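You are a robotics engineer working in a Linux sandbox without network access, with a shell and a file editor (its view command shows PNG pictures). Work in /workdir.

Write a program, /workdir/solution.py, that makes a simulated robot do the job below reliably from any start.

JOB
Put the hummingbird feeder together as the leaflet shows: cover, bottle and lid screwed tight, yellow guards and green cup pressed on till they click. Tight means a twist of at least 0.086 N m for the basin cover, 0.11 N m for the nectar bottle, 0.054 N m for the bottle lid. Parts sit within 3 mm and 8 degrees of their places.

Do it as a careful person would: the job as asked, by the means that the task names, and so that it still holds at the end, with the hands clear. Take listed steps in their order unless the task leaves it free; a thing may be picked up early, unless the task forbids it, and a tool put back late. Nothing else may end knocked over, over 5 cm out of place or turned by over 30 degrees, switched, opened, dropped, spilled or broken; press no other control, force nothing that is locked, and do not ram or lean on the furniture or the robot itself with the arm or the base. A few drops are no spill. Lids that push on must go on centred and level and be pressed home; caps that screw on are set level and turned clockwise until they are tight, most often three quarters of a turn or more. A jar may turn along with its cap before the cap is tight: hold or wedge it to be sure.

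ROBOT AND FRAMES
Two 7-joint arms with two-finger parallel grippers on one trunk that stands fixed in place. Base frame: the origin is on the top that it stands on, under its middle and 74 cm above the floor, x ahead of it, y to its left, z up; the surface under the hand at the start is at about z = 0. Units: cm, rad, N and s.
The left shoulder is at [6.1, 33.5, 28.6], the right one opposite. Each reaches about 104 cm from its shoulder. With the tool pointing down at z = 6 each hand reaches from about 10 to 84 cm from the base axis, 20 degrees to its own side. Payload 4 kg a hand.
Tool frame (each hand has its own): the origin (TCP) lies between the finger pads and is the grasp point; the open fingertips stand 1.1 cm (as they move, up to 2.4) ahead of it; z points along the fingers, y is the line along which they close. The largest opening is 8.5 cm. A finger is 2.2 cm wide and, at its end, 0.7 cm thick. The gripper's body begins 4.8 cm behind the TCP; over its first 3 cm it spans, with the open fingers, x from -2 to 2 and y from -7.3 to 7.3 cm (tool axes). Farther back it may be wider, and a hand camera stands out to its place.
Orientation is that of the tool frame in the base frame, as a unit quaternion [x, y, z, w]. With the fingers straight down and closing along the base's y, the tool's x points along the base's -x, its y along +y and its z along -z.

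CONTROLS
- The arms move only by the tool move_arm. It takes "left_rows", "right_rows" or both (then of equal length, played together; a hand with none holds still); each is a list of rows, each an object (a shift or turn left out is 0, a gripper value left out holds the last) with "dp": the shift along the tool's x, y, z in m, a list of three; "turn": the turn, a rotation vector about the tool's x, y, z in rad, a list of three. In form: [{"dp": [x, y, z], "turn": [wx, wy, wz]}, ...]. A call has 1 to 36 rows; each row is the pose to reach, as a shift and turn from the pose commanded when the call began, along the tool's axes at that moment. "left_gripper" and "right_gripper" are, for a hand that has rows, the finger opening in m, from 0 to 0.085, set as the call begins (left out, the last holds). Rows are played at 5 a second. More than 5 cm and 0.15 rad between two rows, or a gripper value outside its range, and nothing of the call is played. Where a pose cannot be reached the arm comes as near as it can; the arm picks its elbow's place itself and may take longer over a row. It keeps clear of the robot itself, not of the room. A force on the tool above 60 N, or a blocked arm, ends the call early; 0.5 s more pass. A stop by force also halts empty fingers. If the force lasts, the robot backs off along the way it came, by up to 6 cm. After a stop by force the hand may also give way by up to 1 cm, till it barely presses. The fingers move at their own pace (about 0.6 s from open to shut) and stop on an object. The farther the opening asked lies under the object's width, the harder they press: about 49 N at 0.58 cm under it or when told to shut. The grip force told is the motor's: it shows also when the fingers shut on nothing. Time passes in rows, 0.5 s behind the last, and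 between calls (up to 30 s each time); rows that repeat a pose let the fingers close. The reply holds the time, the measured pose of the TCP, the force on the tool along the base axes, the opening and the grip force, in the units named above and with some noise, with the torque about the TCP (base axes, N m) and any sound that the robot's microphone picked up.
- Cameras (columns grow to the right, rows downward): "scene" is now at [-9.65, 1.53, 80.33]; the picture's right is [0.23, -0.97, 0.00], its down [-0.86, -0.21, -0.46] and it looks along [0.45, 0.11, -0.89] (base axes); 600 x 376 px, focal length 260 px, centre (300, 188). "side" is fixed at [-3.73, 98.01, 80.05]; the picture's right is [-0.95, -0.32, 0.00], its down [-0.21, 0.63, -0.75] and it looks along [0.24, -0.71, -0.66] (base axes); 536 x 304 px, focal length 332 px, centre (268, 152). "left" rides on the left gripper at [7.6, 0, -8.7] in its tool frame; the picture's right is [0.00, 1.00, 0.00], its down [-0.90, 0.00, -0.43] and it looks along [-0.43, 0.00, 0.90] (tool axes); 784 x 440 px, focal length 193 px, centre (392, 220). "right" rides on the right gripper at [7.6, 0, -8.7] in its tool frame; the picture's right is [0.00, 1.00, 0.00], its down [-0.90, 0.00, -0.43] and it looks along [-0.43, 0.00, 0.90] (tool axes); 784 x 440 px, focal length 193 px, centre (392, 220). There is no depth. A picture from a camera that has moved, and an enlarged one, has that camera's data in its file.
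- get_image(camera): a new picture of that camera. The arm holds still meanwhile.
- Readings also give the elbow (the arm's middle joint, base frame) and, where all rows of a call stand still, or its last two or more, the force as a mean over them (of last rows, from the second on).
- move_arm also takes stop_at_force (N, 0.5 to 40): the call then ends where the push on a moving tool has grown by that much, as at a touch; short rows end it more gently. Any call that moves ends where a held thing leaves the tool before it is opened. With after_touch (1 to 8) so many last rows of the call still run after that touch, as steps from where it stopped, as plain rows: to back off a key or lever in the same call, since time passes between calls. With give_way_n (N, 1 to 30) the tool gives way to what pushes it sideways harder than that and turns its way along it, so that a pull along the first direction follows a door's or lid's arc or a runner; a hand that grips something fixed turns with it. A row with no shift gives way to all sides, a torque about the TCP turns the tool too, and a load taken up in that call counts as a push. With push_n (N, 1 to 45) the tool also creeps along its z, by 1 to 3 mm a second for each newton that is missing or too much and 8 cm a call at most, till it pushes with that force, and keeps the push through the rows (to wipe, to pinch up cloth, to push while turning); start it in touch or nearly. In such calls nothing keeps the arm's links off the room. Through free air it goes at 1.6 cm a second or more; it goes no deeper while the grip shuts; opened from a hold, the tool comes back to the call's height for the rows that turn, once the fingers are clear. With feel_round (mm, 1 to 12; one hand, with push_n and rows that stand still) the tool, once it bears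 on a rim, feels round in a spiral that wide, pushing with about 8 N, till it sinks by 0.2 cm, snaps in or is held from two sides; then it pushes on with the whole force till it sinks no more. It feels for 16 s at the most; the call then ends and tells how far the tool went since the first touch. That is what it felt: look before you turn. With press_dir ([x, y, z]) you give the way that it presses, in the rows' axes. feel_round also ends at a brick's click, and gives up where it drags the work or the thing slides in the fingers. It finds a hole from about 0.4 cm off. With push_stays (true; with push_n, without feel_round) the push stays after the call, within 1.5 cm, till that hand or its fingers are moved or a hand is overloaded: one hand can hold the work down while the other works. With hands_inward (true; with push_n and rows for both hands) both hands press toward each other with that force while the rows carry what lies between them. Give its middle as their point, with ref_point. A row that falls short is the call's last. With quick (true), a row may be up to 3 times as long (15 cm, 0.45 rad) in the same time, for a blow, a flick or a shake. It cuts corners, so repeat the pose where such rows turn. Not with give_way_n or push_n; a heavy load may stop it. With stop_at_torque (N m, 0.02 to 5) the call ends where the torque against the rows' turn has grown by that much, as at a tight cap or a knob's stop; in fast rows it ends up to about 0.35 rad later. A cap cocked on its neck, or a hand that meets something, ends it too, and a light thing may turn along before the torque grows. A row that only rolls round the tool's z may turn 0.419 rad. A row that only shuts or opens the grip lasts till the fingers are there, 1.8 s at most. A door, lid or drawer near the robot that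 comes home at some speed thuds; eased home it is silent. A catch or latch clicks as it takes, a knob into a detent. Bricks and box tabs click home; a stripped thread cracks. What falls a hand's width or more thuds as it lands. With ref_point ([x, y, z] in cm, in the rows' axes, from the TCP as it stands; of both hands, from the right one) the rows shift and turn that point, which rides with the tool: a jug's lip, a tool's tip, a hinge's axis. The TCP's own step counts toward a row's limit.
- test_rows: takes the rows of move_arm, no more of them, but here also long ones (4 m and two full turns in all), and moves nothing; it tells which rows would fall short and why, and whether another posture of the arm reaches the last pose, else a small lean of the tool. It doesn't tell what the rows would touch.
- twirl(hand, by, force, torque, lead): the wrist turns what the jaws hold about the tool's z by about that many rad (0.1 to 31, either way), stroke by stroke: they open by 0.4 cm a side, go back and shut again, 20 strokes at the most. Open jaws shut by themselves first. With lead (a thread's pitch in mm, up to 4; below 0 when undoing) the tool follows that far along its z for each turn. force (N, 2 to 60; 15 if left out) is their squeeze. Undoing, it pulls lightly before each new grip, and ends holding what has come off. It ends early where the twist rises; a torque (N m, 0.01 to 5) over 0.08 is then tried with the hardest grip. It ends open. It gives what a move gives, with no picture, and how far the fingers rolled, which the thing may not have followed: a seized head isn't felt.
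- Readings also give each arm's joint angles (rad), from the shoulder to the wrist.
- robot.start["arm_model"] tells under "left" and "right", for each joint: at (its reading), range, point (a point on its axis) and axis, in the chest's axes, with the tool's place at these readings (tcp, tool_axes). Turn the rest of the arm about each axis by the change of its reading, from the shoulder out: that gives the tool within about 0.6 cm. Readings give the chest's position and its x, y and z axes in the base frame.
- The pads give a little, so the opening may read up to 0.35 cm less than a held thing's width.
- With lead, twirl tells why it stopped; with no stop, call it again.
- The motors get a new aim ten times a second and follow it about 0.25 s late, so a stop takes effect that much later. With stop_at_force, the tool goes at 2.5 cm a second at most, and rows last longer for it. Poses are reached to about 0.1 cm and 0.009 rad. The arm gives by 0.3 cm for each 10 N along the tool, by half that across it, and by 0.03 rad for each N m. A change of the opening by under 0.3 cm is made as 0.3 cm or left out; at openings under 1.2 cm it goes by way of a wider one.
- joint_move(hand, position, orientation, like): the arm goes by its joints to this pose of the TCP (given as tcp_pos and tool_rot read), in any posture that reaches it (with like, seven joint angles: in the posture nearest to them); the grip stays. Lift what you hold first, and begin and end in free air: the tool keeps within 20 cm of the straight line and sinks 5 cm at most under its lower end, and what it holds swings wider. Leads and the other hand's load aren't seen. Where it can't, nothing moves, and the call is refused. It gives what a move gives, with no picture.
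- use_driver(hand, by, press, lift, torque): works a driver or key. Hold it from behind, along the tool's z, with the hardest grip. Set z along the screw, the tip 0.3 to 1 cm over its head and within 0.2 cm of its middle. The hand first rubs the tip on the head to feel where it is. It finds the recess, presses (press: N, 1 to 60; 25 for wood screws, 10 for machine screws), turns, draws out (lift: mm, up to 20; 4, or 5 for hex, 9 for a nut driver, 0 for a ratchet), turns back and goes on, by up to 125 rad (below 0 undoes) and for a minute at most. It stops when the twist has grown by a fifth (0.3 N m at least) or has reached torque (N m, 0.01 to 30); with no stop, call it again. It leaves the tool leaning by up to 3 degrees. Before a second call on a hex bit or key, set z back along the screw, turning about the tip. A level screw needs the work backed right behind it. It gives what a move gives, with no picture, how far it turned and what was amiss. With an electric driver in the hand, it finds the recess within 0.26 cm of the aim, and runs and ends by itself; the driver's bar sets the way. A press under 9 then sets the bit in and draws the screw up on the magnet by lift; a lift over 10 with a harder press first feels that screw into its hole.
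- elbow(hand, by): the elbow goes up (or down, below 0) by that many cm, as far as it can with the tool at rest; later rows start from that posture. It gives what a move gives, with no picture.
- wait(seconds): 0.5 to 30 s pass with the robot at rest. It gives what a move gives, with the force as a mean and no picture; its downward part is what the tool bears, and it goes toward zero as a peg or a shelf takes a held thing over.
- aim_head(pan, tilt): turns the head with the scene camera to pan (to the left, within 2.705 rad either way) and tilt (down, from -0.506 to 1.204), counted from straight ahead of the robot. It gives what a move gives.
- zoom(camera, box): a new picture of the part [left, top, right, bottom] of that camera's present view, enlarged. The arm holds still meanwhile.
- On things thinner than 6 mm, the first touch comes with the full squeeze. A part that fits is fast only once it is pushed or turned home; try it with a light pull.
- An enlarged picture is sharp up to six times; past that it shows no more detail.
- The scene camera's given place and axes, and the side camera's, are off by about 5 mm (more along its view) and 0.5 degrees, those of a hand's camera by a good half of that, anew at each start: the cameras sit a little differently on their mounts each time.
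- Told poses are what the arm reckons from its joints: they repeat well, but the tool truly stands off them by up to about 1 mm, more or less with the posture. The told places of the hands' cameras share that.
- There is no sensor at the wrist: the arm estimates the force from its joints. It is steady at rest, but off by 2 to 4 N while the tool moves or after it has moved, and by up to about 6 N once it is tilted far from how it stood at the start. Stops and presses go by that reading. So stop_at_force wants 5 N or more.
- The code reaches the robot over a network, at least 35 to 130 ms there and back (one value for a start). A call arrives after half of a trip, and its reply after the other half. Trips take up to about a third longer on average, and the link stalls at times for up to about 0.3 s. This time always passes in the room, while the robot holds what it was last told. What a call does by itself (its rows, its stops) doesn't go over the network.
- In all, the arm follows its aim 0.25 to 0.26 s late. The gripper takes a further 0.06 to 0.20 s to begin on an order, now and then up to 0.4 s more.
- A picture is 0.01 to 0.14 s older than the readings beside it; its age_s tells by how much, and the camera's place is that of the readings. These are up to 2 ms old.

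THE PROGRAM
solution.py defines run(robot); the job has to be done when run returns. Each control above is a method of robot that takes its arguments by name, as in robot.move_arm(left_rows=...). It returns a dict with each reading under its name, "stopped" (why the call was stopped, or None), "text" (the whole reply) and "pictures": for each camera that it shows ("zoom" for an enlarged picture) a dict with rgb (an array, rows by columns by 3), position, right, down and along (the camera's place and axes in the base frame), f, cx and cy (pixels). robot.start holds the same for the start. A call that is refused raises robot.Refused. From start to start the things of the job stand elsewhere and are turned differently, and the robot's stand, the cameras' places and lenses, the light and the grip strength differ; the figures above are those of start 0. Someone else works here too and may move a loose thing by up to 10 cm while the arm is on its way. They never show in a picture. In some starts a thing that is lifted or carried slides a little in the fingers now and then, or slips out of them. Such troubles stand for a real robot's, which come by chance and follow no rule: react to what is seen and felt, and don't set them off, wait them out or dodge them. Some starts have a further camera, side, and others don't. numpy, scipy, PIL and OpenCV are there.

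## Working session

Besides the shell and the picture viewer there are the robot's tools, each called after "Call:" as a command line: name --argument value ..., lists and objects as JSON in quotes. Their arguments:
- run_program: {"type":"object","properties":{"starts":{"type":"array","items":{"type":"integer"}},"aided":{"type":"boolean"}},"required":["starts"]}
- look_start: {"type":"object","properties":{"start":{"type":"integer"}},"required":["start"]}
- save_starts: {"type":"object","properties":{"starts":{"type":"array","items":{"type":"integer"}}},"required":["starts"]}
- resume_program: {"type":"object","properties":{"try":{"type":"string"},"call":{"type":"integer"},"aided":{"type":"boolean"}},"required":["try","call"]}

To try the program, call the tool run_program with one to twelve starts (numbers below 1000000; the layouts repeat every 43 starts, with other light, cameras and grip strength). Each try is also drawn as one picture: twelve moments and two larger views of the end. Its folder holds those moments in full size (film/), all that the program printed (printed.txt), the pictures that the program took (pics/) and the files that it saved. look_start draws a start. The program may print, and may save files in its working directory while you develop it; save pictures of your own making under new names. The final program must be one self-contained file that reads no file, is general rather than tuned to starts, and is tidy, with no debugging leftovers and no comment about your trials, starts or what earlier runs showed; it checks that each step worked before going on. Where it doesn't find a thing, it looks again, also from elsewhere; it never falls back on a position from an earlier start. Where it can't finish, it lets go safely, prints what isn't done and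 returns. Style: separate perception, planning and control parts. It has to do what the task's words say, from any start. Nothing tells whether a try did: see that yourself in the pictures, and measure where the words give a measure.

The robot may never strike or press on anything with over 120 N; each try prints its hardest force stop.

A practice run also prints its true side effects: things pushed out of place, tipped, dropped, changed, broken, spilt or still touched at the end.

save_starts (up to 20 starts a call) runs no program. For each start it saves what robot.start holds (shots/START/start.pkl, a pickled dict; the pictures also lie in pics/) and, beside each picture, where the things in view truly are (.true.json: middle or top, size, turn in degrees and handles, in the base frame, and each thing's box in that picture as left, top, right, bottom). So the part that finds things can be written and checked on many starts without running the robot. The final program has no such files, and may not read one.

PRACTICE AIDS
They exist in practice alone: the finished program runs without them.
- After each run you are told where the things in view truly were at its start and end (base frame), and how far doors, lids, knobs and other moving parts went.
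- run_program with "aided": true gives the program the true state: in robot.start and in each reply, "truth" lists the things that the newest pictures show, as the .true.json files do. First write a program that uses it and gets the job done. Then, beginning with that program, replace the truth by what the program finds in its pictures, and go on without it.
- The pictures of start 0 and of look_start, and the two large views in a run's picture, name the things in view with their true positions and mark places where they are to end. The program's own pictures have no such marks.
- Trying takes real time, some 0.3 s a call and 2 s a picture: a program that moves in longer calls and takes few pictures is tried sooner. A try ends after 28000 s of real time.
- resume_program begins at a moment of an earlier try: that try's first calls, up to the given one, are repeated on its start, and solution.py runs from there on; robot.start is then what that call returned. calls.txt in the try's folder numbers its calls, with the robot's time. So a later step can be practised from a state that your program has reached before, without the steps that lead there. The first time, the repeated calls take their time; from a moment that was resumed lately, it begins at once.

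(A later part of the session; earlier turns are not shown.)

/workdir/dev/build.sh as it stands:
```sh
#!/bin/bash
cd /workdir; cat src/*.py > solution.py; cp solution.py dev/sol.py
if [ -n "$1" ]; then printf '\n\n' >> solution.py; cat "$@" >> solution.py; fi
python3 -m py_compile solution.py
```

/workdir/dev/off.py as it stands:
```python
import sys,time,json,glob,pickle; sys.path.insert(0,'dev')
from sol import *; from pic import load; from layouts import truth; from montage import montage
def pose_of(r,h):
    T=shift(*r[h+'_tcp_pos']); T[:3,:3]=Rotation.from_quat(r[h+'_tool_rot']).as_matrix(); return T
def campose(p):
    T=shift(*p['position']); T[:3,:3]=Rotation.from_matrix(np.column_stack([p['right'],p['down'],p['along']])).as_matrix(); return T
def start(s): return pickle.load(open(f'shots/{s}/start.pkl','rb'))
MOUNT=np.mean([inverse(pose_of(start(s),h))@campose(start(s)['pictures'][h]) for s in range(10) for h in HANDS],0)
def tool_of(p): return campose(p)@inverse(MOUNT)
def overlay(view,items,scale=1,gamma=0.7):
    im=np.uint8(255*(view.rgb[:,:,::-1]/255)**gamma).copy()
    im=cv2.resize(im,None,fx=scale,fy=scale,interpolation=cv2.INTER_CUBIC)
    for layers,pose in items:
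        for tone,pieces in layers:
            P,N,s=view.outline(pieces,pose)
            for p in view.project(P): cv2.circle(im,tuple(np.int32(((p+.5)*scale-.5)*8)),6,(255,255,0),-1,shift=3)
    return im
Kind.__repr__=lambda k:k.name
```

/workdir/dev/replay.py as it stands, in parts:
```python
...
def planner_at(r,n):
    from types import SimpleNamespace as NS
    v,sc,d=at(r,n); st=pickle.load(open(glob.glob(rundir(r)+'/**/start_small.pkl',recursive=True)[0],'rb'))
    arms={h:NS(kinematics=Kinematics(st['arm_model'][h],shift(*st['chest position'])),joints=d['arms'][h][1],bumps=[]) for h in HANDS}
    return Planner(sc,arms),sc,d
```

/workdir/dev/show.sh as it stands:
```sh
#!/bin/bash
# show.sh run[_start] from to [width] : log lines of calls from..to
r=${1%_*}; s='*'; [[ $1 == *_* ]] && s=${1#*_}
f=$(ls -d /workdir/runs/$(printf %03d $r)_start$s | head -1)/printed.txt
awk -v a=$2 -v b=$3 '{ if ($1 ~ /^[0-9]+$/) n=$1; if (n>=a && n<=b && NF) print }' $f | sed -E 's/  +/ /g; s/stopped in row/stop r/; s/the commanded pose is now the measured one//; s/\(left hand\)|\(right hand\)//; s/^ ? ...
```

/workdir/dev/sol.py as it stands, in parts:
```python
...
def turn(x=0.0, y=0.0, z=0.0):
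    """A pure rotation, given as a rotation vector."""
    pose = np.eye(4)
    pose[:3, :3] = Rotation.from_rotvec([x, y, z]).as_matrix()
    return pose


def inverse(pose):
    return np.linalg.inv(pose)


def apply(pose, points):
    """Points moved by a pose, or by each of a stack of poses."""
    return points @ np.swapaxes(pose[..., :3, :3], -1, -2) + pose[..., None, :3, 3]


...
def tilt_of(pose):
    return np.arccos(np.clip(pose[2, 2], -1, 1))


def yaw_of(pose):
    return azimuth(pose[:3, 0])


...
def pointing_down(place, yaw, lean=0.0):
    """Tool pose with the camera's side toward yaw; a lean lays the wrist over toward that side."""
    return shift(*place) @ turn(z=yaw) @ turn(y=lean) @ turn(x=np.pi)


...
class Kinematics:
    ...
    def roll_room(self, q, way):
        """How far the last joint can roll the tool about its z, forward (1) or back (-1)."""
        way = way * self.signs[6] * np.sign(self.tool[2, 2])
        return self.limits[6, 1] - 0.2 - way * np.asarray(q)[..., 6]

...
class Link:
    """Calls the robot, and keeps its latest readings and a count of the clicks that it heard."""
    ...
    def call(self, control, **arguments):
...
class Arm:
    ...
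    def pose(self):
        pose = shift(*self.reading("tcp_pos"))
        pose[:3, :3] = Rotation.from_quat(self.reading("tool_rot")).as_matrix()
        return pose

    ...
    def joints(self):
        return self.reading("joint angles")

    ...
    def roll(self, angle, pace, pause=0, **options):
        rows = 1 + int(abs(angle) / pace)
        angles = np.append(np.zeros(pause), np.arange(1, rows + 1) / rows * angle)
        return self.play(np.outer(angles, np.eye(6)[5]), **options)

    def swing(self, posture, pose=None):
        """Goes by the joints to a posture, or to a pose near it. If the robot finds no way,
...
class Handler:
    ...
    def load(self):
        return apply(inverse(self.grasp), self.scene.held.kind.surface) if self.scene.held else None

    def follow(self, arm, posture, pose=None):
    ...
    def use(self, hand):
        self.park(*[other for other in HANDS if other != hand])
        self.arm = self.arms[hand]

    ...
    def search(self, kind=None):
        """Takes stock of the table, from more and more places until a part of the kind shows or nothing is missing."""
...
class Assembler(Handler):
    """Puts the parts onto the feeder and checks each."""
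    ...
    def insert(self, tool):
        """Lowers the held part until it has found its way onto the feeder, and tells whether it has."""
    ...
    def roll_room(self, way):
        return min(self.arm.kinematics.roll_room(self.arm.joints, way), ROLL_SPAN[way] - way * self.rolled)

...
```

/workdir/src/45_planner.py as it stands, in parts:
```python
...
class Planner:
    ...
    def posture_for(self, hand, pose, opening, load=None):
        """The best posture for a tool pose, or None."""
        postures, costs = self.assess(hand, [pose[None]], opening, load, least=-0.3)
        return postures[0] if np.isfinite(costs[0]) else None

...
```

View /workdir/view/m.png

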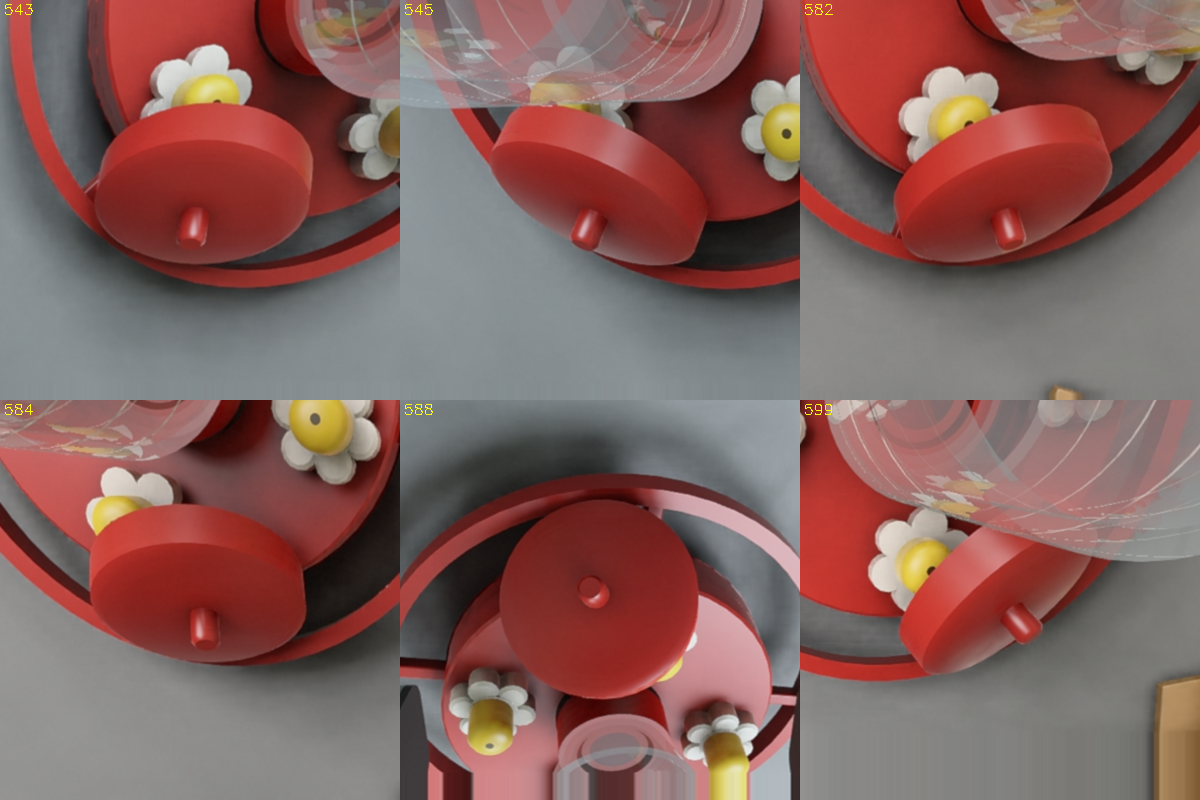

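```bash
cd /workdir && dev/show.sh 66_40 668 700 260; echo ......; dev/show.sh 66_40 150 205 200 | grep -v " \. [lr] "
```

```text
668 < examine lid [ 42.31 -33.18] z0.00 y-120 t0.0 s0.71 TRUE [42.3,-33.1] y-115.0 t0 z[0.0,2.4] 
668 < track_down None lid [ 42.31 -33.18] z0.00 y-120 t0.0 s1.80 TRUE [42.3,-33.1] y-115.0 t0 z[0.0,2.4] (1.2s cpu)
668 > mount bottle lid
668 > fetch lid [ 42.31 -33.18] z0.00 y-120 t0.0 s1.80 TRUE [42.3,-33.1] y-115.0 t0 z[0.0,2.4]
668 < next_move Move(right c0.6 lean0 goal None) 
669 . l J [42.62,32.88,76.05] F [1.6,-1.1,-0.6] Tz -0.04 w 6.6 g 0.0 stops so far: 1,the hardest at 60 N
670 . r J [42.32,-33.17,15.04] F [0.5,1.4,0.4] Tz 0.09 w 7.4 g 0.0 stops so far: 1,the hardest at 60 N
671 . r J [42.28,-33.19,8.07] F [-1.0,-0.6,1.6] Tz 0.12 w 7.4 g 0.0 stops so far: 1,the hardest at 60 N
671 > confirm lid [ 42.31 -33.18] z0.00 y-120 t0.0 s1.80 TRUE [42.3,-33.1] y-115.0 t0 z[0.0,2.4]
672 < update 
 lid [ 42.31 -33.06] z0.00 y-120 t0.0 s1.80 TRUE [42.3,-33.1] y-115.0 t0 z[0.0,2.4] missing [] 
672 < next_move Move(right c0.0 lean0 goal None) 
672 > close_on lid [ 42.31 -33.06] z0.00 y-120 t0.0 s1.80 TRUE [42.3,-33.1] y-115.0 t0 z[0.0,2.4] P([-0. -0. 2.1] y-150)
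673 . r 1r [42.31,-33.08,8.08] F [-0.7,0.3,0.3] Tz 0.11 w 7.4 g 0.1 stops so far: 1,the hardest at 60 N
674 . r 9r {saf: 12} [42.3,-33.07,3.74] F [-0.3,0.2,1.9] Tz 0.08 w 7.4 g 0.0 stops so far: 1,the hardest at 60 N
675 . r 5r {saf: 10} [42.4,-33.09,2.1] F [-1.2,1.0,2.0] Tz 0.1 w 7.4 g 0.0 stops so far: 1,the hardest at 60 N
676 . r 6r {gripper: 0.0503} [42.39,-33.08,2.11] F [-1.2,0.9,1.4] Tz 0.1 w 5.92 g 44.0 stops so far: 1,the hardest at 60 N
677 . r 5r [42.29,-33.03,8.12] F [-0.4,0.2,-0.5] Tz -0.16 w 5.92 g 44.2 stops so far: 1,the hardest at 60 N
677 > line_up
678 . r J [50.63,-17.01,20.29] F [-0.4,0.8,-0.2] Tz 0.04 w 5.92 g 44.4 stops so far: 1,the hardest at 60 N
678 > sight_feeder
679 < track_feeder True cover [ 50.55 -10.98] z2.58 y105 t0.0 s1.80 TRUE [50.5,-11.1] y-14.0 t0 z[2.6,5.5] best 0.96 
679 < track_top True bottle [ 50.51 -11.01] z4.20 y8 t0.0 s1.42 TRUE [50.5,-11.1] y174.0 t0 z[4.2,16.7] best 0.92 
679 < fit_held lid [ 50.64 -17.01] z18.18 y-120 t0.4 s1.00 TRUE [50.6,-17.0] y-115.0 t0 z[18.1,20.6] in tool [0. 0. 2.11] was [ 0.02 -0. 2.11] rot [-0.05 -0.12 -0. ] 
679 < fit_held lid [ 50.64 -17.01] z18.18 y-120 t0.4 s1.00 TRUE [50.6,-17.0] y-115.0 t0 z[18.1,20.6] in tool [0. 0. 2.11] was [ 0.02 -0. 2.11] rot [-0.05 -0.15 -0. ] 
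679 < line_up P([ 50.51 -11.02 2.11] y90) 
679 > insert P([ 50.51 -11.02 2.11] y90)
680 . r 3r [50.43,-11.05,20.26] F [-0.5,-0.7,0.2] Tz 0.14 w 5.92 g 44.0 stops so far: 1,the hardest at 60 N
681 . r 2r [50.54,-11.08,19.23] F [-1.6,1.0,1.7] Tz 0.03 w 5.92 g 43.9 stops so far: 1,the hardest at 60 N
682 . r 5r [50.53,-11.02,19.22] F [0.2,1.1,-0.6] Tz 0.01 w 5.92 g 44.3 stops so far: 1,the hardest at 60 N
683 . r 6r {saf: 6} [50.56,-11.03,18.29] F [0.2,0.2,2.4] Tz 0.07 w 5.92 g 44.2 stops so far: 1,the hardest at 60 N | stop r 6 : the force on the tool changed by as much as was asked; the commanded pose now lies on the rows line
684 . r 1r {saf: 6} [50.56,-11.03,18.29] F [-0.2,0.0,4.4] Tz 0.07 w 5.92 g 44.8 stops so far: 1,the hardest at 60 N
684 > screw_home
685 . r 21r {push_n: 12,sat: 0.8} [50.59,-11.01,18.04] F [-2.9,0.2,11.9] Tz 0.07 w 5.92 g 44.4 stops so far: 1,the hardest at 60 N
686 . r 3r {push_n: 3} [50.52,-11.02,18.05] F [0.0,1.1,3.5] Tz 0.07 w 5.92 g 44.7 stops so far: 1,the hardest at 60 N
687 . r 2r {gripper: 0.0733} [50.53,-11.0,17.96] F [-0.4,0.7,0.5] Tz 0.1 w 7.36 g 0.0 stops so far: 1,the hardest at 60 N
688 . r 1r [50.54,-10.99,18.1] F [0.0,-0.3,-0.4] Tz 0.07 w 7.36 g 0.1 stops so far: 1,the hardest at 60 N
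689 . r 15r [50.47,-11.05,18.22] F [0.2,0.1,0.5] Tz 0.1 w 7.36 g 0.0 the right upper arm leant on something,up to 14 N | stops so far: 2,the hardest at 60 N | stop r 15 : the arm was blocked; the commanded pose is now
690 . r 24r [50.26,-10.36,18.71] F [0.1,0.7,0.1] Tz 0.07 w 7.36 g 0.1 the right upper arm leant on something,up to 61 N | hardest press of base,trunk or arm so far: 59 N | stops so far: 3,the hardest at 60 N | stop r 9 (right han
690 !! TROUBLE screw_home the right arm met something
690 !! TROUBLE mount the right arm met something
690 > empty_hand
691 . r 3r [50.3,-10.5,21.86] F [-0.7,0.1,-0.3] Tz -0.02 w 7.36 g 0.1 the right upper arm leant on something,up to 17 N | hardest press of base,trunk or arm so far: 59 N | stops so far: 3,the hardest at 60 N
692 . r 24r [50.23,-10.32,18.68] F [0.7,0.3,2.6] Tz 0.14 w 7.36 g 0.2 hardest press of base,trunk or arm so far: 59 N | stops so far: 3,the hardest at 60 N
692 !! TROUBLE empty_hand the right arm met something
692 > empty_hand
693 . r J [32.78,-7.95,76.02] F [1.0,-0.2,1.2] Tz 0.09 w 7.36 g 0.0 hardest press of base,trunk or arm so far: 59 N | stops so far: 3,the hardest at 60 N
RESULTS 37 ring r18z0.5t0 +28 ; 92 cover r9z3.3t18 +55 ; 159 flower r3z4.2t0 +28 ; 197 FAIL the port flower is out of reach; 233 guard r8z3.3t0 +97 ; 340 guard r17z0.7t0 +58 ; 434 ring r11z0.6t15 +129 ; 574 bottle r28z2.6t90 +69 ; 654 lid r24z1.2t0 +36 FAIL th
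END calls 693 t 1297.4 mounted 10
......
150 > confirm flower [ 37.45 -10.83] z0.00 y6 t0.0 s1.33 TRUE [37.5,-10.8] y-113.0 t0 z[0.0,0.8]
151 < update 
 flower [ 37.47 -10.81] z0.00 y6 t0.0 s1.33 TRUE [37.5,-10.8] y-113.0 t0 z[0.0,0.8] missing [] 
151 < next_move Move(left c0.3 lean0 goal None) 
151 > close_on flower [ 37.47 -10.81] z0.00 y6 t0.0 s1.33 TRUE [37.5,-10.8] y-113.0 t0 z[0.0,0.8] P([0. 0. 2.48] y180)
156 > line_up
159 DROP port flower
159 !! TROUBLE line_up forced
159 > empty_hand
160 > track_down flower [ 48.24 -11.05] z7.99 y10 t0.6 s1.33 TRUE [46.9,-9.1] y56.0 t180 z[3.8,4.6]
160 > find_feeder
162 < track_feeder True cover [ 49.72 -10.81] z2.58 y105 t0.0 s1.80 TRUE [49.8,-10.8] y16.0 t0 z[2.6,5.5] best 0.91 
166 < likely_spots [[46.9,-9.4,4.7],[42.5,-25.6,1.1],[53.1,-1.0,0.7],[50.7,-2.2,5.5]] (1.2s cpu)
170 < examine flower [47.01 -9.16] z3.80 y-4 t0.0 s0.75 TRUE [46.9,-9.1] y56.0 t180 z[3.8,4.6] 
170 < track_down None flower [47.01 -9.16] z3.80 y-4 t0.0 s1.33 TRUE [46.9,-9.1] y56.0 t180 z[3.8,4.6] (2.2s cpu)
170 > mount port flower
170 > fetch flower [47.01 -9.16] z3.80 y-4 t0.0 s1.33 TRUE [46.9,-9.1] y56.0 t180 z[3.8,4.6]
170 < next_move Move(left c1.9 lean0 goal None) 
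171 > confirm flower [47.01 -9.16] z3.80 y-4 t0.0 s1.33 TRUE [46.9,-9.1] y56.0 t180 z[3.8,4.6]
172 < lies_as_thought True 
172 < next_move Move(left c1.8 lean0 goal None) 
172 > close_on flower [47.01 -9.16] z3.80 y-4 t0.0 s1.33 TRUE [46.9,-9.1] y56.0 t180 z[3.8,4.6] P([0. 0. 2.78] y-60)
177 > line_up
178 > sight_feeder
179 < track_feeder True cover [ 49.8 -10.87] z2.58 y106 t0.0 s1.80 TRUE [49.8,-10.8] y16.0 t0 z[2.6,5.5] best 0.84 
179 < fit_held flower [47.38 -4.65] z6.95 y3 t0.2 s0.74 TRUE [47.3,-4.7] y63.0 t180 z[6.9,7.7] in tool [-0.06 -0.01 2.81] was [-0.01 -0. 2.82] rot [ 0.01 -0.17 -0.02] 
179 < fit_held flower [47.45 -4.77] z7.16 y3 t0.1 s0.75 TRUE [47.3,-4.7] y63.0 t180 z[6.9,7.7] in tool [ 0.08 -0.01 2.6 ] was [-0.01 -0. 2.82] rot [-0. -0.07 -0. ] 
179 < line_up P([48.61 -6.7 2.81] y-57) 
179 > insert P([48.61 -6.7 2.81] y-57)
186 > inspect flower [48.57 -6.63] z3.80 y3 t0.0 s1.33 TRUE [48.5,-6.6] y63.0 t180 z[3.8,4.6]
187 < track_feeder True cover [ 49.8 -10.9] z2.58 y106 t0.0 s1.80 TRUE [49.8,-10.8] y16.0 t0 z[2.6,5.5] best 0.81 
187 < fit_seated flower [48.56 -6.67] z3.80 y2 t0.0 s0.97 TRUE [48.5,-6.6] y63.0 t180 z[3.8,4.6] 
187 < inspect None flower [48.56 -6.67] z3.80 y2 t0.0 s1.33 TRUE [48.5,-6.6] y63.0 t180 z[3.8,4.6] 
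187 > empty_hand
187 > mount port flower
187 > fetch flower [47.17 10.9 ] z0.00 y8 t0.0 s1.19 TRUE [46.9,11.1] y-112.0 t0 z[0.0,0.8]
187 < next_move None 
187 > track_down flower [47.17 10.9 ] z0.00 y8 t0.0 s1.19 TRUE [46.9,11.1] y-112.0 t0 z[0.0,0.8]
187 > find_feeder
189 < track_feeder True cover [ 49.78 -10.89] z2.58 y106 t0.0 s1.80 TRUE [49.8,-10.8] y16.0 t0 z[2.6,5.5] best 0.87 
193 < likely_spots [[47.1,10.8,0.7],[43.9,12.4,3.9],[52.1,-1.2,1.5],[42.3,12.2,0.7]] (1.4s cpu)
197 < examine flower [47.03 10.99] z0.00 y7 t0.0 s0.67 TRUE [46.9,11.1] y-112.0 t0 z[0.0,0.8] 
197 < track_down None flower [47.03 10.99] z0.00 y7 t0.0 s1.19 TRUE [46.9,11.1] y-112.0 t0 z[0.0,0.8] (2.4s cpu)
197 < next_move None 
197 > make_room flower [47.03 10.99] z0.00 y7 t0.0 s1.19 TRUE [46.9,11.1] y-112.0 t0 z[0.0,0.8]
197 !! TROUBLE make_room the port flower is out of reach
197 > empty_hand
197 > mount port flower
197 > fetch flower [47.03 10.99] z0.00 y7 t0.0 s1.19 TRUE [46.9,11.1] y-112.0 t0 z[0.0,0.8]
197 < next_move None 
197 > make_room flower [47.03 10.99] z0.00 y7 t0.0 s1.19 TRUE [46.9,11.1] y-112.0 t0 z[0.0,0.8]
197 !! TROUBLE make_room the port flower is out of reach
197 > empty_hand
197 > mount port flower
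197 > fetch flower [47.03 10.99] z0.00 y7 t0.0 s1.19 TRUE [46.9,11.1] y-112.0 t0 z[0.0,0.8]
197 < next_move None 
197 > make_room flower [47.03 10.99] z0.00 y7 t0.0 s1.19 TRUE [46.9,11.1] y-112.0 t0 z[0.0,0.8]
197 !! TROUBLE make_room the port flower is out of reach
197 > empty_hand
197 > mount port flower
197 > fetch flower [47.03 10.99] z0.00 y7 t0.0 s1.19 TRUE [46.9,11.1] y-112.0 t0 z[0.0,0.8]
197 < next_move None 
197 > make_room flower [47.03 10.99] z0.00 y7 t0.0 s1.19 TRUE [46.9,11.1] y-112.0 t0 z[0.0,0.8]
197 !! TROUBLE make_room the port flower is out of reach
197 > empty_hand
197 > mount port flower
197 > fetch flower [47.03 10.99] z0.00 y7 t0.0 s1.19 TRUE [46.9,11.1] y-112.0 t0 z[0.0,0.8]
197 < next_move None 
197 > make_room flower [47.03 10.99] z0.00 y7 t0.0 s1.19 TRUE [46.9,11.1] y-112.0 t0 z[0.0,0.8]
197 !! TROUBLE make_room the port flower is out of reach
197 > empty_hand
197 > mount port flower
197 > fetch flower [47.03 10.99] z0.00 y7 t0.0 s1.19 TRUE [46.9,11.1] y-112.0 t0 z[0.0,0.8]
197 < next_move None 
197 > make_room flower [47.03 10.99] z0.00 y7 t0.0 s1.19 TRUE [46.9,11.1] y-112.0 t0 z[0.0,0.8]
197 !! TROUBLE make_room the port flower is out of reach
197 > empty_hand
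197 > mount port flower
197 > fetch flower [47.03 10.99] z0.00 y7 t0.0 s1.19 TRUE [46.9,11.1] y-112.0 t0 z[0.0,0.8]
197 < next_move None 
197 > make_room flower [47.03 10.99] z0.00 y7 t0.0 s1.19 TRUE [46.9,11.1] y-112.0 t0 z[0.0,0.8]
197 !! TROUBLE make_room the port flower is out of reach
197 > empty_hand
197 > mount port flower
197 > fetch flower [47.03 10.99] z0.00 y7 t0.0 s1.19 TRUE [46.9,11.1] y-112.0 t0 z[0.0,0.8]
197 < next_move None 
197 > make_room flower [47.03 10.99] z0.00 y7 t0.0 s1.19 TRUE [46.9,11.1] y-112.0 t0 z[0.0,0.8]
197 !! TROUBLE make_room the port flower is out of reach
197 > empty_hand
197 > mount port flower
197 > fetch flower [47.03 10.99] z0.00 y7 t0.0 s1.19 TRUE [46.9,11.1] y-112.0 t0 z[0.0,0.8]
197 < next_move None 
197 > make_room flower [47.03 10.99] z0.00 y7 t0.0 s1.19 TRUE [46.9,11.1] y-112.0 t0 z[0.0,0.8]
197 !! TROUBLE make_room the port flower is out of reach
197 > empty_hand
197 > mount port flower
197 > fetch flower [47.03 10.99] z0.00 y7 t0.0 s1.19 TRUE [46.9,11.1] y-112.0 t0 z[0.0,0.8]
197 < next_move None 
197 > make_room flower [47.03 10.99] z0.00 y7 t0.0 s1.19 TRUE [46.9,11.1] y-112.0 t0 z[0.0,0.8]
197 !! TROUBLE make_room the port flower is out of reach
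197 > empty_hand
197 > mount bee guard
197 > fetch guard [38.31 -0.22] z0.00 y0 t0.0 s1.35 
197 < next_move Move(left c0.0 lean0 goal None) 
199 > confirm guard [38.31 -0.22] z0.00 y0 t0.0 s1.35 
200 < update 
 guard [38.37 -0.07] z0.00 y0 t0.0 s1.35 TRUE [38.3,0.0] y10.0 t0 z[0.0,1.4] missing [] 
200 < lies_as_thought True 
200 < next_move Move(left c0.0 lean0 goal None) 
200 > close_on guard [38.37 -0.07] z0.00 y0 t0.0 s1.35 TRUE [38.3,0.0] y10.0 t0 z[0.0,1.4] P([0. 0. 2.69] y-30)
205 > line_up
```

```bash
cd /workdir && grep -E "^ *(678|68[0-9]|69[0-3]) " runs/066_start40/printed.txt | grep " \. r" | sed -E 's/ +/ /g' | cut -c1-420; cat > /tmp/a.py <<'E'
import sys; sys.path.insert(0,"dev")
from replay import *
P,sc,d=planner_at('66_40',197)
np.set_printoptions(precision=2,suppress=True,linewidth=200)
for t in sc.things: print(t.kind.name,t.middle,np.degrees(tilt_of(t.pose)).round(), t in sc.mounted)
print('table',sc.table[:3,3],np.degrees(yaw_of(sc.table)),'leaflet',sc.leaflet[:3,3],np.degrees(yaw_of(sc.leaflet)))
for t in d['truth']: print(t['name'],t['centre'],t['tilt'])
E
python3 /tmp/a.py; python3 dev/replay.py 66_40 2 0.9 191 193 195 197; tail -5 runs/066_start40/calls.txt | cut -c1-300
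```

```text
 678 1260.4 . r J [50.63, -17.01, 20.29] F [-0.4, 0.8, -0.2] Tz 0.04 w 5.92 g 44.4 q3,7 -0.038 1.21 stops so far: 1, the hardest at 60 N
 680 1261.8 . r 3r [50.43, -11.05, 20.26] F [-0.5, -0.7, 0.2] Tz 0.14 w 5.92 g 44.0 q3,7 -0.056 1.093 stops so far: 1, the hardest at 60 N
 681 1263.0 . r 2r [50.54, -11.08, 19.23] F [-1.6, 1.0, 1.7] Tz 0.03 w 5.92 g 43.9 q3,7 -0.054 1.089 stops so far: 1, the hardest at 60 N
 682 1264.6 . r 5r [50.53, -11.02, 19.22] F [0.2, 1.1, -0.6] Tz 0.01 w 5.92 g 44.3 q3,7 -0.052 1.08 stops so far: 1, the hardest at 60 N
 683 1266.6 . r 6r {'stop_at_force': 6} [50.56, -11.03, 18.29] F [0.2, 0.2, 2.4] Tz 0.07 w 5.92 g 44.2 q3,7 -0.052 1.08 stops so far: 1, the hardest at 60 N | stopped in row 6 (right hand): the force on the tool changed by as much as was asked; the commanded pose now lies on the row's line
 684 1267.4 . r 1r {'stop_at_force': 6} [50.56, -11.03, 18.29] F [-0.2, 0.0, 4.4] Tz 0.07 w 5.92 g 44.8 q3,7 -0.054 1.08 stops so far: 1, the hardest at 60 N
 685 1273.7 . r 21r {'push_n': 12, 'stop_at_torque': 0.8} [50.59, -11.01, 18.04] F [-2.9, 0.2, 11.9] Tz 0.07 w 5.92 g 44.4 q3,7 0.81 -2.053 stops so far: 1, the hardest at 60 N
 686 1274.9 . r 3r {'push_n': 3} [50.52, -11.02, 18.05] F [0.0, 1.1, 3.5] Tz 0.07 w 5.92 g 44.7 q3,7 0.812 -2.056 stops so far: 1, the hardest at 60 N
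 687 1276.3 . r 2r {'gripper': 0.0733} [50.53, -11.0, 17.96] F [-0.4, 0.7, 0.5] Tz 0.1 w 7.36 g 0.0 q3,7 0.81 -2.056 stops so far: 1, the hardest at 60 N
 688 1277.1 . r 1r [50.54, -10.99, 18.1] F [0.0, -0.3, -0.4] Tz 0.07 w 7.36 g 0.1 q3,7 0.812 -2.058 stops so far: 1, the hardest at 60 N
 689 1282.0 . r 15r [50.47, -11.05, 18.22] F [0.2, 0.1, 0.5] Tz 0.1 w 7.36 g 0.0 q3,7 -1.271 1.62 the right upper arm leant on something, up to 14 N | stops so far: 2, the hardest at 60 N | stopped in row 15 (right hand): the arm was blocked; the commanded pose is now
 690 1284.2 . r 24r [50.26, -10.36, 18.71] F [0.1, 0.7, 0.1] Tz 0.07 w 7.36 g 0.1 q3,7 -1.358 1.991 the right upper arm leant on something, up to 61 N | hardest press of base, trunk or arm so far: 59 N | stops so far: 3, the hardest at 60 N | stopped in row 9 (right han
 691 1285.4 . r 3r [50.3, -10.5, 21.86] F [-0.7, 0.1, -0.3] Tz -0.02 w 7.36 g 0.1 q3,7 -1.379 2.023 the right upper arm leant on something, up to 17 N | hardest press of base, trunk or arm so far: 59 N | stops so far: 3, the hardest at 60 N
 692 1290.8 . r 24r [50.23, -10.32, 18.68] F [0.7, 0.3, 2.6] Tz 0.14 w 7.36 g 0.2 q3,7 -1.344 1.998 hardest press of base, trunk or arm so far: 59 N | stops so far: 3, the hardest at 60 N
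 693 1297.4 . r J [32.78, -7.95, 76.02] F [1.0, -0.2, 1.2] Tz 0.09 w 7.36 g 0.0 q3,7 -0.096 -0.002 hardest press of base, trunk or arm so far: 59 N | stops so far: 3, the hardest at 60 N
feeder basin [ 49.78 -10.89   1.73] 0.0 True
bottle lid [ 41.21 -33.56   1.2 ] 0.0 False
nectar bottle [41.23 11.12  2.6 ] 90.0 False
ant moat [28.11 15.38  2.4 ] 81.0 False
drying block [ 41.65 -21.86   0.65] 0.0 False
seal ring [ 41.69 -21.85   1.5 ] 0.0 False
port flower [30.84  0.77  0.4 ] 0.0 False
port flower [13.73 11.8   0.4 ] 0.0 False
bee guard [15.17 -1.56  0.7 ] 0.0 False
bee guard [38.31 -0.22  0.7 ] 0.0 False
bee guard [51.6   0.98  0.7 ] 0.0 False
bee guard [ 19.83 -25.59   0.7 ] 0.0 False
perch ring [ 49.55 -11.37   2.1 ] 0.0 True
basin cover [ 49.78 -10.89   4.03] 0.0 True
port flower [48.55 -6.66  4.2 ] 0.0 True
table [54. -1.  0.] -90.01040663432498 leaflet [ 78.45 -19.53   0.  ] -89.01040663432498
feeder basin [49.8, -10.8, 1.7] 0
perch ring [49.8, -10.9, 2.1] 0
port flower [30.8, 0.9, 0.4] 0
port flower [48.5, -6.6, 4.2] 180
port flower [13.3, 11.4, 0.4] 0
port flower [46.9, 11.1, 0.4] 0
seal ring [41.7, -21.6, 1.5] 0
basin cover [49.8, -10.8, 4.0] 0
nectar bottle [41.1, 11.3, 2.6] 90
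bottle lid [41.1, -33.4, 1.2] 0
ant moat [28.1, 15.5, 2.4] 81
drying block [41.7, -21.6, 0.7] 0
689 1282.0 s move_arm
690 1284.2 s move_arm
691 1285.4 s move_arm
692 1290.8 s move_arm
693 1297.4 s joint_move
```

View /workdir/view/m.png

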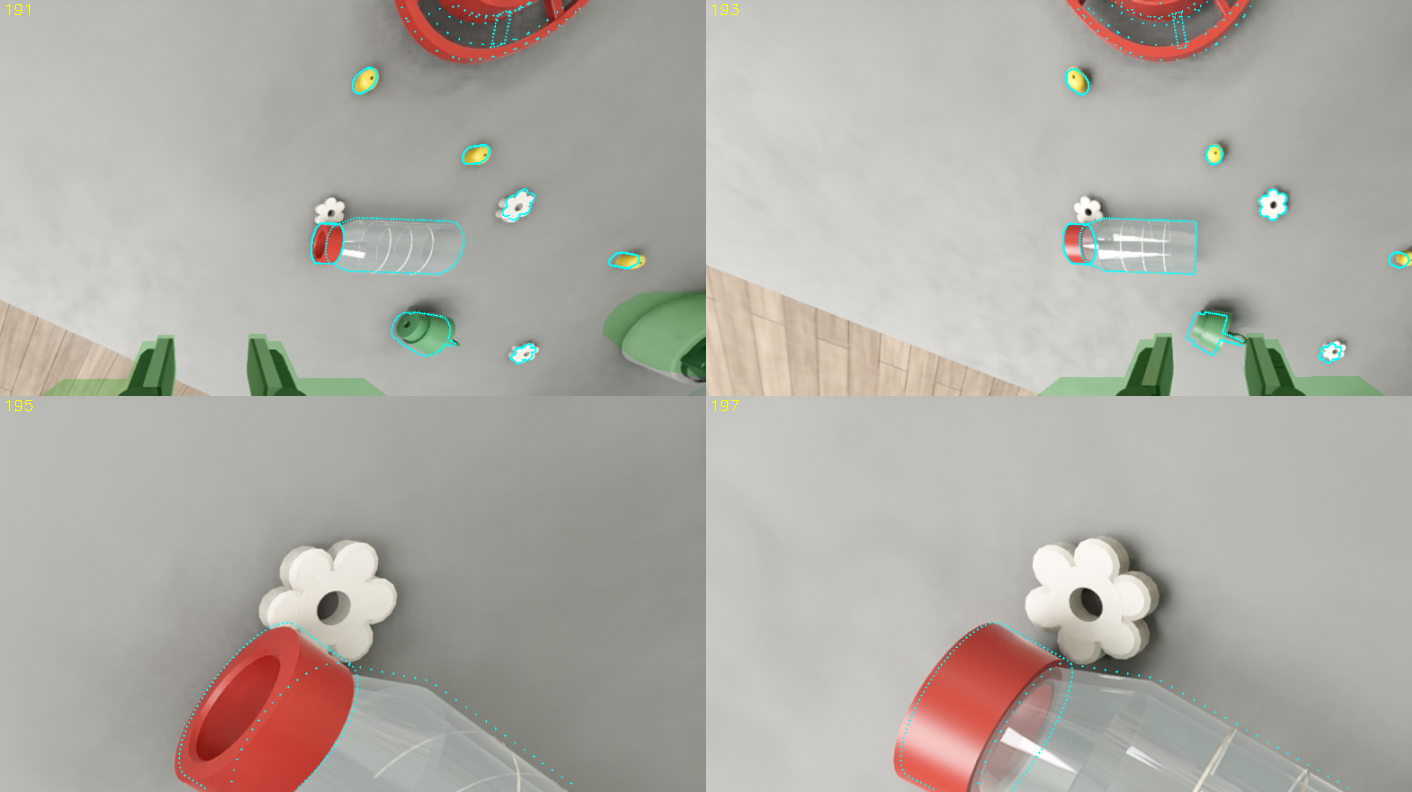

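```bash
cd /workdir; cat > /tmp/r.py <<'E'
import re,glob
for f in sorted(glob.glob('runs/06[1-6]_start*/printed.txt')):
    out=[];prev=None;on=False
    for l in open(f):
        if '> screw_home' in l: on=True; out.append('\n     |')
        elif '> inspect' in l or 'TROUBLE' in l: on=False
        m=re.search(r'\. ([lr]) (\d+r|J) (\{.*?\})?.*?\[(.*?)\].*q3,7 (\S+) (\S+)',l)
        if not m: continue
        h,n,o,p,q3,q7=m.groups(); q3=float(q3);q7=float(q7)
        if on and prev and abs(q7-prev[1])>0.3:
            if out[-1].endswith('|'): out.append('%s(%s) %.2f/%.1f'%(h,','.join('%.0f'%float(x) for x in p.split(',')),*prev))
            out.append('%s%s %.2f/%.1f'%('F' if o else 'B',n[:-1],q3,q7))
        prev=(q3,q7)
    print(f[5:16],' '.join(out))
E
python3 /tmp/r.py | cut -c1-230 | head -70
```

```text
061_start10 
     | l(36,22,7) 0.03/-1.9 F21 -0.89/0.8 B11 0.57/-1.4 F16 -0.20/0.5 F6 -0.39/0.9 
     | l(36,22,17) 0.14/-1.1 F21 -0.60/2.2 B15 1.74/-1.4 F24 0.51/2.0 B13 1.70/-1.4 F24 0.45/2.0 B6 1.65/0.7 F5 1.52/1.1 F6 1.32/1.5 
     | l(37,21,18) 0.02/-0.9 F21 -0.69/2.4 B15 1.85/-1.0 F16 1.11/1.0 F6 0.90/1.5
061_start12 
     | l(28,-26,7) -0.01/-1.0 F21 -0.77/2.3 B15 1.14/-1.7 F16 0.55/0.7 F6 0.38/1.3 F6 0.20/1.8
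061_start14 
     | l(46,-8,7) 0.00/-1.1 F21 -0.83/2.0 B14 1.15/-1.7 F16 0.50/0.7 F6 0.31/1.2
061_start17 
     | l(45,2,7) 0.03/-2.0 F21 -0.84/1.0 B11 1.04/-1.5 F16 0.30/0.7 F6 0.11/1.2 
     | l(45,2,17) 0.05/-0.9 F21 -0.88/2.2 B15 1.42/-1.5 F24 0.19/2.2 B13 1.41/-1.5 F24 0.18/2.2 B6 1.15/0.7 F6 0.86/1.5 
     | r(46,2,18) -0.06/1.1 F21 0.79/-2.1 B15 -1.23/1.8 F16 -0.55/-0.6 F6 -0.37/-1.1
061_start2/ 
     | l(34,-22,7) 0.01/-1.9 F21 -0.75/1.3 B12 1.05/-1.9 F16 0.43/0.5 F6 0.25/1.0 
     | r(35,-22,17) 0.05/1.0 F21 0.65/-2.4 B15 -1.64/1.2 F23 -0.48/-2.0 B12 -1.80/1.0 F22 -0.73/-1.9 B7 -1.66/-0.4 F8 -1.41/-1.2 F6 -1.22/-1.6 F6 -0.98/-2.1 
     | r(35,-22,17) -0.09/0.9 F21 0.49/-2.5 B15 -1.73/1.1 F16 -1.00/-0.9 F6 -0.79/-1.4 F6 -0.60/-2.0 F6 -0.43/-2.5
061_start4/ 
     | l(50,-2,7) 0.01/-0.9 F21 -0.84/2.1 B15 0.99/-1.6 F16 0.30/0.7 F6 0.12/1.2 
     | l(51,-2,17) -0.01/-1.2 F21 -0.84/2.0 B14 1.14/-1.9 F26 -0.12/2.2 B14 1.17/-1.9 F24 0.05/1.8 F6 -0.13/2.3 
     | l(50,-3,18) 0.02/-1.4 F21 -0.81/1.7 B14 1.18/-1.9 F16 0.49/0.5 F6 0.31/1.0
062_start10 
     | l(36,22,7) 0.01/-1.4 F21 -0.93/1.2 B12 0.78/-1.1 F16 -0.02/0.7 F6 -0.21/1.2 
     | l(36,22,17) 0.13/-1.1 F21 -0.61/2.2 B15 1.72/-1.4 F24 0.48/2.0 B13 1.82/-1.3 F23 0.63/1.9 F5 0.47/2.4 B6 1.55/1.1 F6 1.35/1.6 
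     | l(37,22,18) 0.06/-1.1 F21 -0.63/2.2 B15 1.79/-1.4 F16 1.03/0.6 F6 0.82/1.2
062_start11 
     | l(54,8,7) 0.01/-1.0 F21 -0.85/2.0 B14 1.15/-1.5 F16 0.48/0.8 F6 0.29/1.3 F6 0.10/1.8 
     | r(54,8,17) 0.01/1.1 F21 0.70/-2.2 B15 -0.94/2.1 F27 0.14/-2.4 B15 -1.04/2.0 F23 -0.17/-1.7 F6 -0.01/-2.3 
     | l(55,8,18) 0.03/-1.0 F21 -0.83/2.2 B15 1.15/-1.7 F16 0.44/0.6 F6 0.25/1.2
062_start12 
     | l(28,-26,7) -0.01/-1.0 F21 -0.78/2.2 B15 1.14/-1.7 F16 0.54/0.7 F6 0.37/1.3
062_start14 
     | l(46,-8,7) 0.01/-1.1 F21 -0.83/2.0 B14 1.13/-1.7 F16 0.48/0.6 F6 0.29/1.2
062_start2/ 
     | l(34,-22,7) 0.01/-1.9 F21 -0.76/1.3 B12 1.05/-1.9 F16 0.42/0.5 F6 0.25/1.0 F6 0.07/1.6
062_start25 
     | l(34,22,7) 0.03/-1.4 F21 -0.92/1.2 B12 0.53/-1.3 F16 -0.24/0.5 F6 -0.42/0.9 
     | l(34,22,17) 0.19/-1.1 F21 -0.43/2.3 B15 1.83/-1.3 F23 0.64/1.9 B12 1.95/-1.2 F23 0.83/1.9 F6 0.62/2.6 B7 1.52/1.0 F6 1.31/1.4 
     | r(34,22,18) -0.05/1.0 F21 0.67/-2.3 B15 -1.13/1.8 F16 -0.57/-0.6 F6 -0.42/-1.2
062_start6/ 
     | r(19,18,7) -0.02/1.0 F21 0.82/-2.0 B14 -0.99/1.6 F16 -0.33/-0.7 F6 -0.15/-1.2 
     | r(19,18,17) -0.06/1.5 F21 0.75/-1.7 B13 -1.32/1.8 F25 -0.17/-2.1 B15 -1.39/2.1 F25 -0.29/-1.8 B6 -1.16/-0.4 F6 -1.00/-1.0 
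     | r(19,19,18) -0.05/1.0 F21 0.77/-2.2 B15 -1.16/1.7 F16 -0.49/-0.6 F6 -0.31/-1.2
062_start7/ 
     | l(56,4,7) 0.02/-1.8 F21 -0.79/1.3 B12 1.00/-1.8 F16 0.33/0.5 F6 0.15/1.1 
     | l(56,4,17) 0.02/-1.0 F21 -0.82/2.1 B15 1.23/-1.8 F26 0.01/2.3 B14 1.18/-1.8 F24 0.02/2.0 B5 1.26/0.9 F6 1.11/1.5 
     | r(56,4,18) -0.03/1.2 F21 0.69/-2.1 B15 -1.01/2.1 F16 -0.43/-0.4 F6 -0.28/-1.0
063_start5/ 
     | l(34,21,7) 0.01/-1.9 F21 -0.92/0.7 B11 0.36/-1.5 F16 -0.39/0.3 F6 -0.56/0.8 B6 0.04/-0.6 F6 -0.13/-0.1
064_start5/ 
     | l(34,21,7) 0.01/-1.9 F21 -0.92/0.7 B11 0.34/-1.5 F16 -0.41/0.3 F6 -0.57/0.8
065_start13 
     | l(28,-24,7) -0.01/-2.0 F21 -0.78/1.2 B12 1.04/-1.9 F16 0.41/0.5 F6 0.23/1.0 
     | l(30,-18,17) 0.02/-1.1 F21 -0.84/2.0 B14 1.33/-1.8 F26 0.09/2.3 B14 1.31/-1.8 F24 0.16/2.0 B5 1.37/0.9 F6 1.22/1.4 F6 1.05/2.0 
     | l(30,-19,18) 0.01/-1.1 F21 -0.84/2.1 B15 1.08/-1.9 F16 0.38/0.4 F6 0.19/1.0
065_start19 
     | l(52,-3,7) 0.01/-0.9 F21 -0.82/2.2 B15 0.97/-1.7 F16 0.28/0.6 F6 0.10/1.2 F6 -0.08/1.7
065_start23 
     | l(55,5,7) 0.01/-1.0 F21 -0.83/2.0 B14 1.19/-1.6 F16 0.56/0.7 F6 0.37/1.3 F6 0.18/1.8
065_start9/ 
     | l(36,10,7) 0.02/-2.0 F21 -0.91/0.8 B11 0.82/-1.3 F16 0.03/0.7 F6 -0.17/1.1 B6 0.45/-0.2 F6 0.26/0.3 
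     | l(40,15,17) 0.08/-1.0 F21 -0.82/2.2 B15 1.73/-1.2 F23 0.56/2.0 B12 1.76/-1.2 F23 0.62/2.1 B7 1.45/0.3 F7 1.20/1.0 F6 0.98/1.5 
     | l(40,15,18) 0.03/-1.0 F21 -0.84/2.2 B15 1.73/-1.3 F16 0.99/0.9 F6 0.78/1.4
066_start15 
     | r(19,19,7) -0.04/1.3 F21 0.79/-1.7 B14 -0.96/1.7 F16 -0.30/-0.6 F6 -0.13/-1.1 
     | r(14,17,17) -0.05/0.9 F21 0.79/-2.2 B15 -1.36/1.5 F24 -0.23/-2.2 B13 -1.44/1.5 F24 -0.33/-2.2 B6 -1.17/-0.7 F6 -0.90/-1.6 
     | r(14,18,18) -0.04/0.9 F21 0.78/-2.3 B15 -1.22/1.6 F16 -0.53/-0.7 F6 -0.36/-1.3
066_start26 
     | l(62,18,7) 0.01/-1.0 F21 -0.81/2.1 B15 1.00/-1.8 F16 0.34/0.6 F6 0.16/1.1 
     | l(56,21,17) 0.04/-1.0 F21 -0.86/2.1 B15 1.40/-1.6 F25 0.17/2.2 B13 1.44/-1.6 F25 0.24/2.2 B6 0.98/0.7 F6 0.75/1.4 
     | l(57,21,18) 0.02/-1.0 F21 -0.86/2.1 B15 1.33/-1.6 F16 0.61/0.7 F6 0.42/1.2
```

```bash
cd /workdir && cat > dev/e_roll.py <<'E'
def _run(robot):
    A = Assembler(Link(robot)); out=[]
    for hand, place in (('right',(50,-11,22)),('left',(36,22,22))):
        A.use(hand); arm=A.arm
        def st(n): out.append('%s %.2f/%.2f %s' % (n, arm.joints[2], arm.joints[6], arm.pose[:3,3].round(2)))
        best=None
        for yaw in np.arange(24)*np.pi/12:
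            p=pointing_down(np.array(place,float),yaw); q=A.planner.posture_for(hand,p,8.5)
            if q is not None and abs(arm.kinematics.roll_room(q,1)-4)<0.2: best=p,q
        for pace in (0.2,0.14):
            A.follow(arm,best[1],best[0]); st('start')
            arm.roll(3.6,0.2); st('F')
            arm.roll(-4.9,pace); st('B%.2f'%pace)
            arm.roll(4.9,0.2); st('F')
            arm.roll(-4.9,pace); st('B%.2f'%pace)
        A.link.call('elbow',hand=hand,by=30); st('elbow')
        arm.roll(3.0,0.2); st('F')
        A.link.call('elbow',hand=hand,by=30); st('elbow')
        q=arm.joints; q[6]=-q[6]; p=arm.pose@turn(z=-abs(2*q[6])); arm.swing(q,p); st('J')
    print('RESULTS','; '.join(out))
E
dev/build.sh dev/log.py dev/e_roll.py; cat > /tmp/w.py <<'E'
import sys; sys.path.insert(0,"dev")
from off import *
for s in range(43):
    T=np.load('shots/%d/table.npy'%s); o=[]
    for y in (33.5,-33.5):
        x,yy,_=apply(inverse(T),np.array([[6.1,y,0]]))[0]; o.append('%.0f/%.0f/%.0f'%(41-x,68-yy,68+yy))
    print(s,*o,end=' | ')
E
python3 /tmp/w.py
```

```text
0 67/49/87 67/116/20 | 1 62/63/73 62/130/6 | 2 66/58/78 66/125/11 | 3 76/115/21 9/115/21 | 4 76/106/30 9/105/31 | 5 67/59/77 67/126/10 | 6 67/48/88 67/115/21 | 7 67/57/79 67/124/12 | 8 72/83/53 25/131/5 | 9 67/47/89 67/114/22 | 10 76/115/21 9/115/21 | 11 77/113/23 10/115/21 | 12 72/73/63 25/121/15 | 13 66/58/78 66/125/11 | 14 72/82/54 25/129/7 | 15 67/48/88 67/115/21 | 16 67/63/73 67/130/6 | 17 76/117/19 9/117/19 | 18 67/57/79 67/124/12 | 19 76/115/21 9/114/22 | 20 61/43/93 61/110/26 | 21 62/62/74 62/129/7 | 22 76/115/21 9/115/21 | 23 77/114/22 10/114/22 | 24 72/72/64 24/120/16 | 25 72/84/52 24/131/5 | 26 76/115/21 9/115/21 | 27 75/115/21 8/113/23 | 28 61/53/83 61/120/16 | 29 67/47/89 67/114/22 | 30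 57/48/88 57/115/21 | 31 76/115/21 9/113/23 | 32 67/58/78 67/125/11 | 33 67/57/79 67/124/12 | 34 72/82/54 25/130/6 | 35 62/54/82 62/121/15 | 36 57/57/79 57/124/12 | 37 76/115/21 9/115/21 | 38 76/105/31 9/105/31 | 39 67/53/83 67/120/16 | 40 76/116/20 9/116/20 | 41 76/116/20 9/114/22 | 42 76/116/20 9/116/20 | 
```

Call:
run_program --starts '[0]' --aided true

```text
start 0: the program ran to its end; ended at 148 s after 30 calls; force stops 0; side effects: none; picture: runs/067_start0/film.png
truly, at the start (base frame, cm): feeder basin middle [32.6, 19.2, 1.7], turned -111.0 degrees; perch ring middle [36.8, 41.0, 0.5], turned 106.0 degrees; port flower middle [51.0, -4.2, 0.4], turned 167.0 degrees; port flower middle [26.0, -25.6, 0.4], turned -123.0 degrees; port flower middle [52.5, -13.0, 0.4], turned -135.0 degrees; port flower middle [27.4, 2.6, 0.4], turned 2.0 degrees; seal ring middle [43.2, 3.5, 1.5], turned -79.0 degrees; basin cover middle [30.6, 60.6, 1.5], turned 168.0 degrees; bee guard middle [36.5, 8.0, 0.7], turned 98.0 degrees; bee guard middle [22.5, 6.1, 0.7], turned -76.0 degrees; bee guard middle [27.3, 7.9, 0.7], turned 96.0 degrees; nectar bottle middle [46.4, -31.1, 2.6], turned 13.0 degrees; bottle lid middle [39.9, -7.5, 1.2], turned -120.0 degrees; ant moat middle [24.1, -17.0, 2.4], turned 40.0 degrees; drying block middle [43.2, 3.5, 0.7], turned -79.0 degrees; leaflet middle [61.6, 25.0, 13.3], turned -94.0 degrees
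truly, at the end (base frame, cm): feeder basin middle [32.6, 19.2, 1.7], turned -111.0 degrees; perch ring middle [36.8, 41.0, 0.5], turned 106.0 degrees; port flower middle [51.0, -4.2, 0.4], turned 167.0 degrees; port flower middle [26.0, -25.6, 0.4], turned -123.0 degrees; port flower middle [52.5, -13.0, 0.4], turned -135.0 degrees; port flower middle [27.4, 2.6, 0.4], turned 2.0 degrees; seal ring middle [43.2, 3.5, 1.5], turned -79.0 degrees; basin cover middle [30.6, 60.6, 1.5], turned 168.0 degrees; bee guard middle [36.5, 8.0, 0.7], turned 98.0 degrees; bee guard middle [22.5, 6.1, 0.7], turned -76.0 degrees; bee guard middle [27.3, 7.9, 0.7], turned 96.0 degrees; nectar bottle middle [46.4, -31.1, 2.6], turned 13.0 degrees; bottle lid middle [39.9, -7.5, 1.2], turned -120.0 degrees; ant moat middle [24.1, -17.0, 2.4], turned 40.0 degrees; leaflet middle [61.6, 25.0, 13.3], turned -94.0 degrees; drying block middle [43.2, 3.5, 0.7], turned -79.0 degrees
22.05 21.95]; B0.14 0.10/-2.42 [36.01 21.98 21.99]; F -0.46/2.37 [35.99 21.97 21.97]; B0.14 0.09/-2.41 [36.01 22.03 21.96]; elbow 0.09/-2.41 [36.01 22.02 21.96]; F -0.23/0.52 [36.02 22.   21.98]; elbow -0.23/0.52 [36.03 21.99 21.98]; J -0.19/-0.51 [36.02 22.01 21.98]
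                                                                                                                                                                                                                                                                                                                                                                                                                                                                                                                                                                                                                                                                                                                                                                                                                                                                                                                                                                                                                                                                                                                                                                                                                                                                                                                                                                                                                                                                                                                                                                                                                                                                                                                                                                                                                                                                                                                                                                                                                                                                                                                                                                                                                                                                                        
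END calls 30 t 147.7 mounted 0
```

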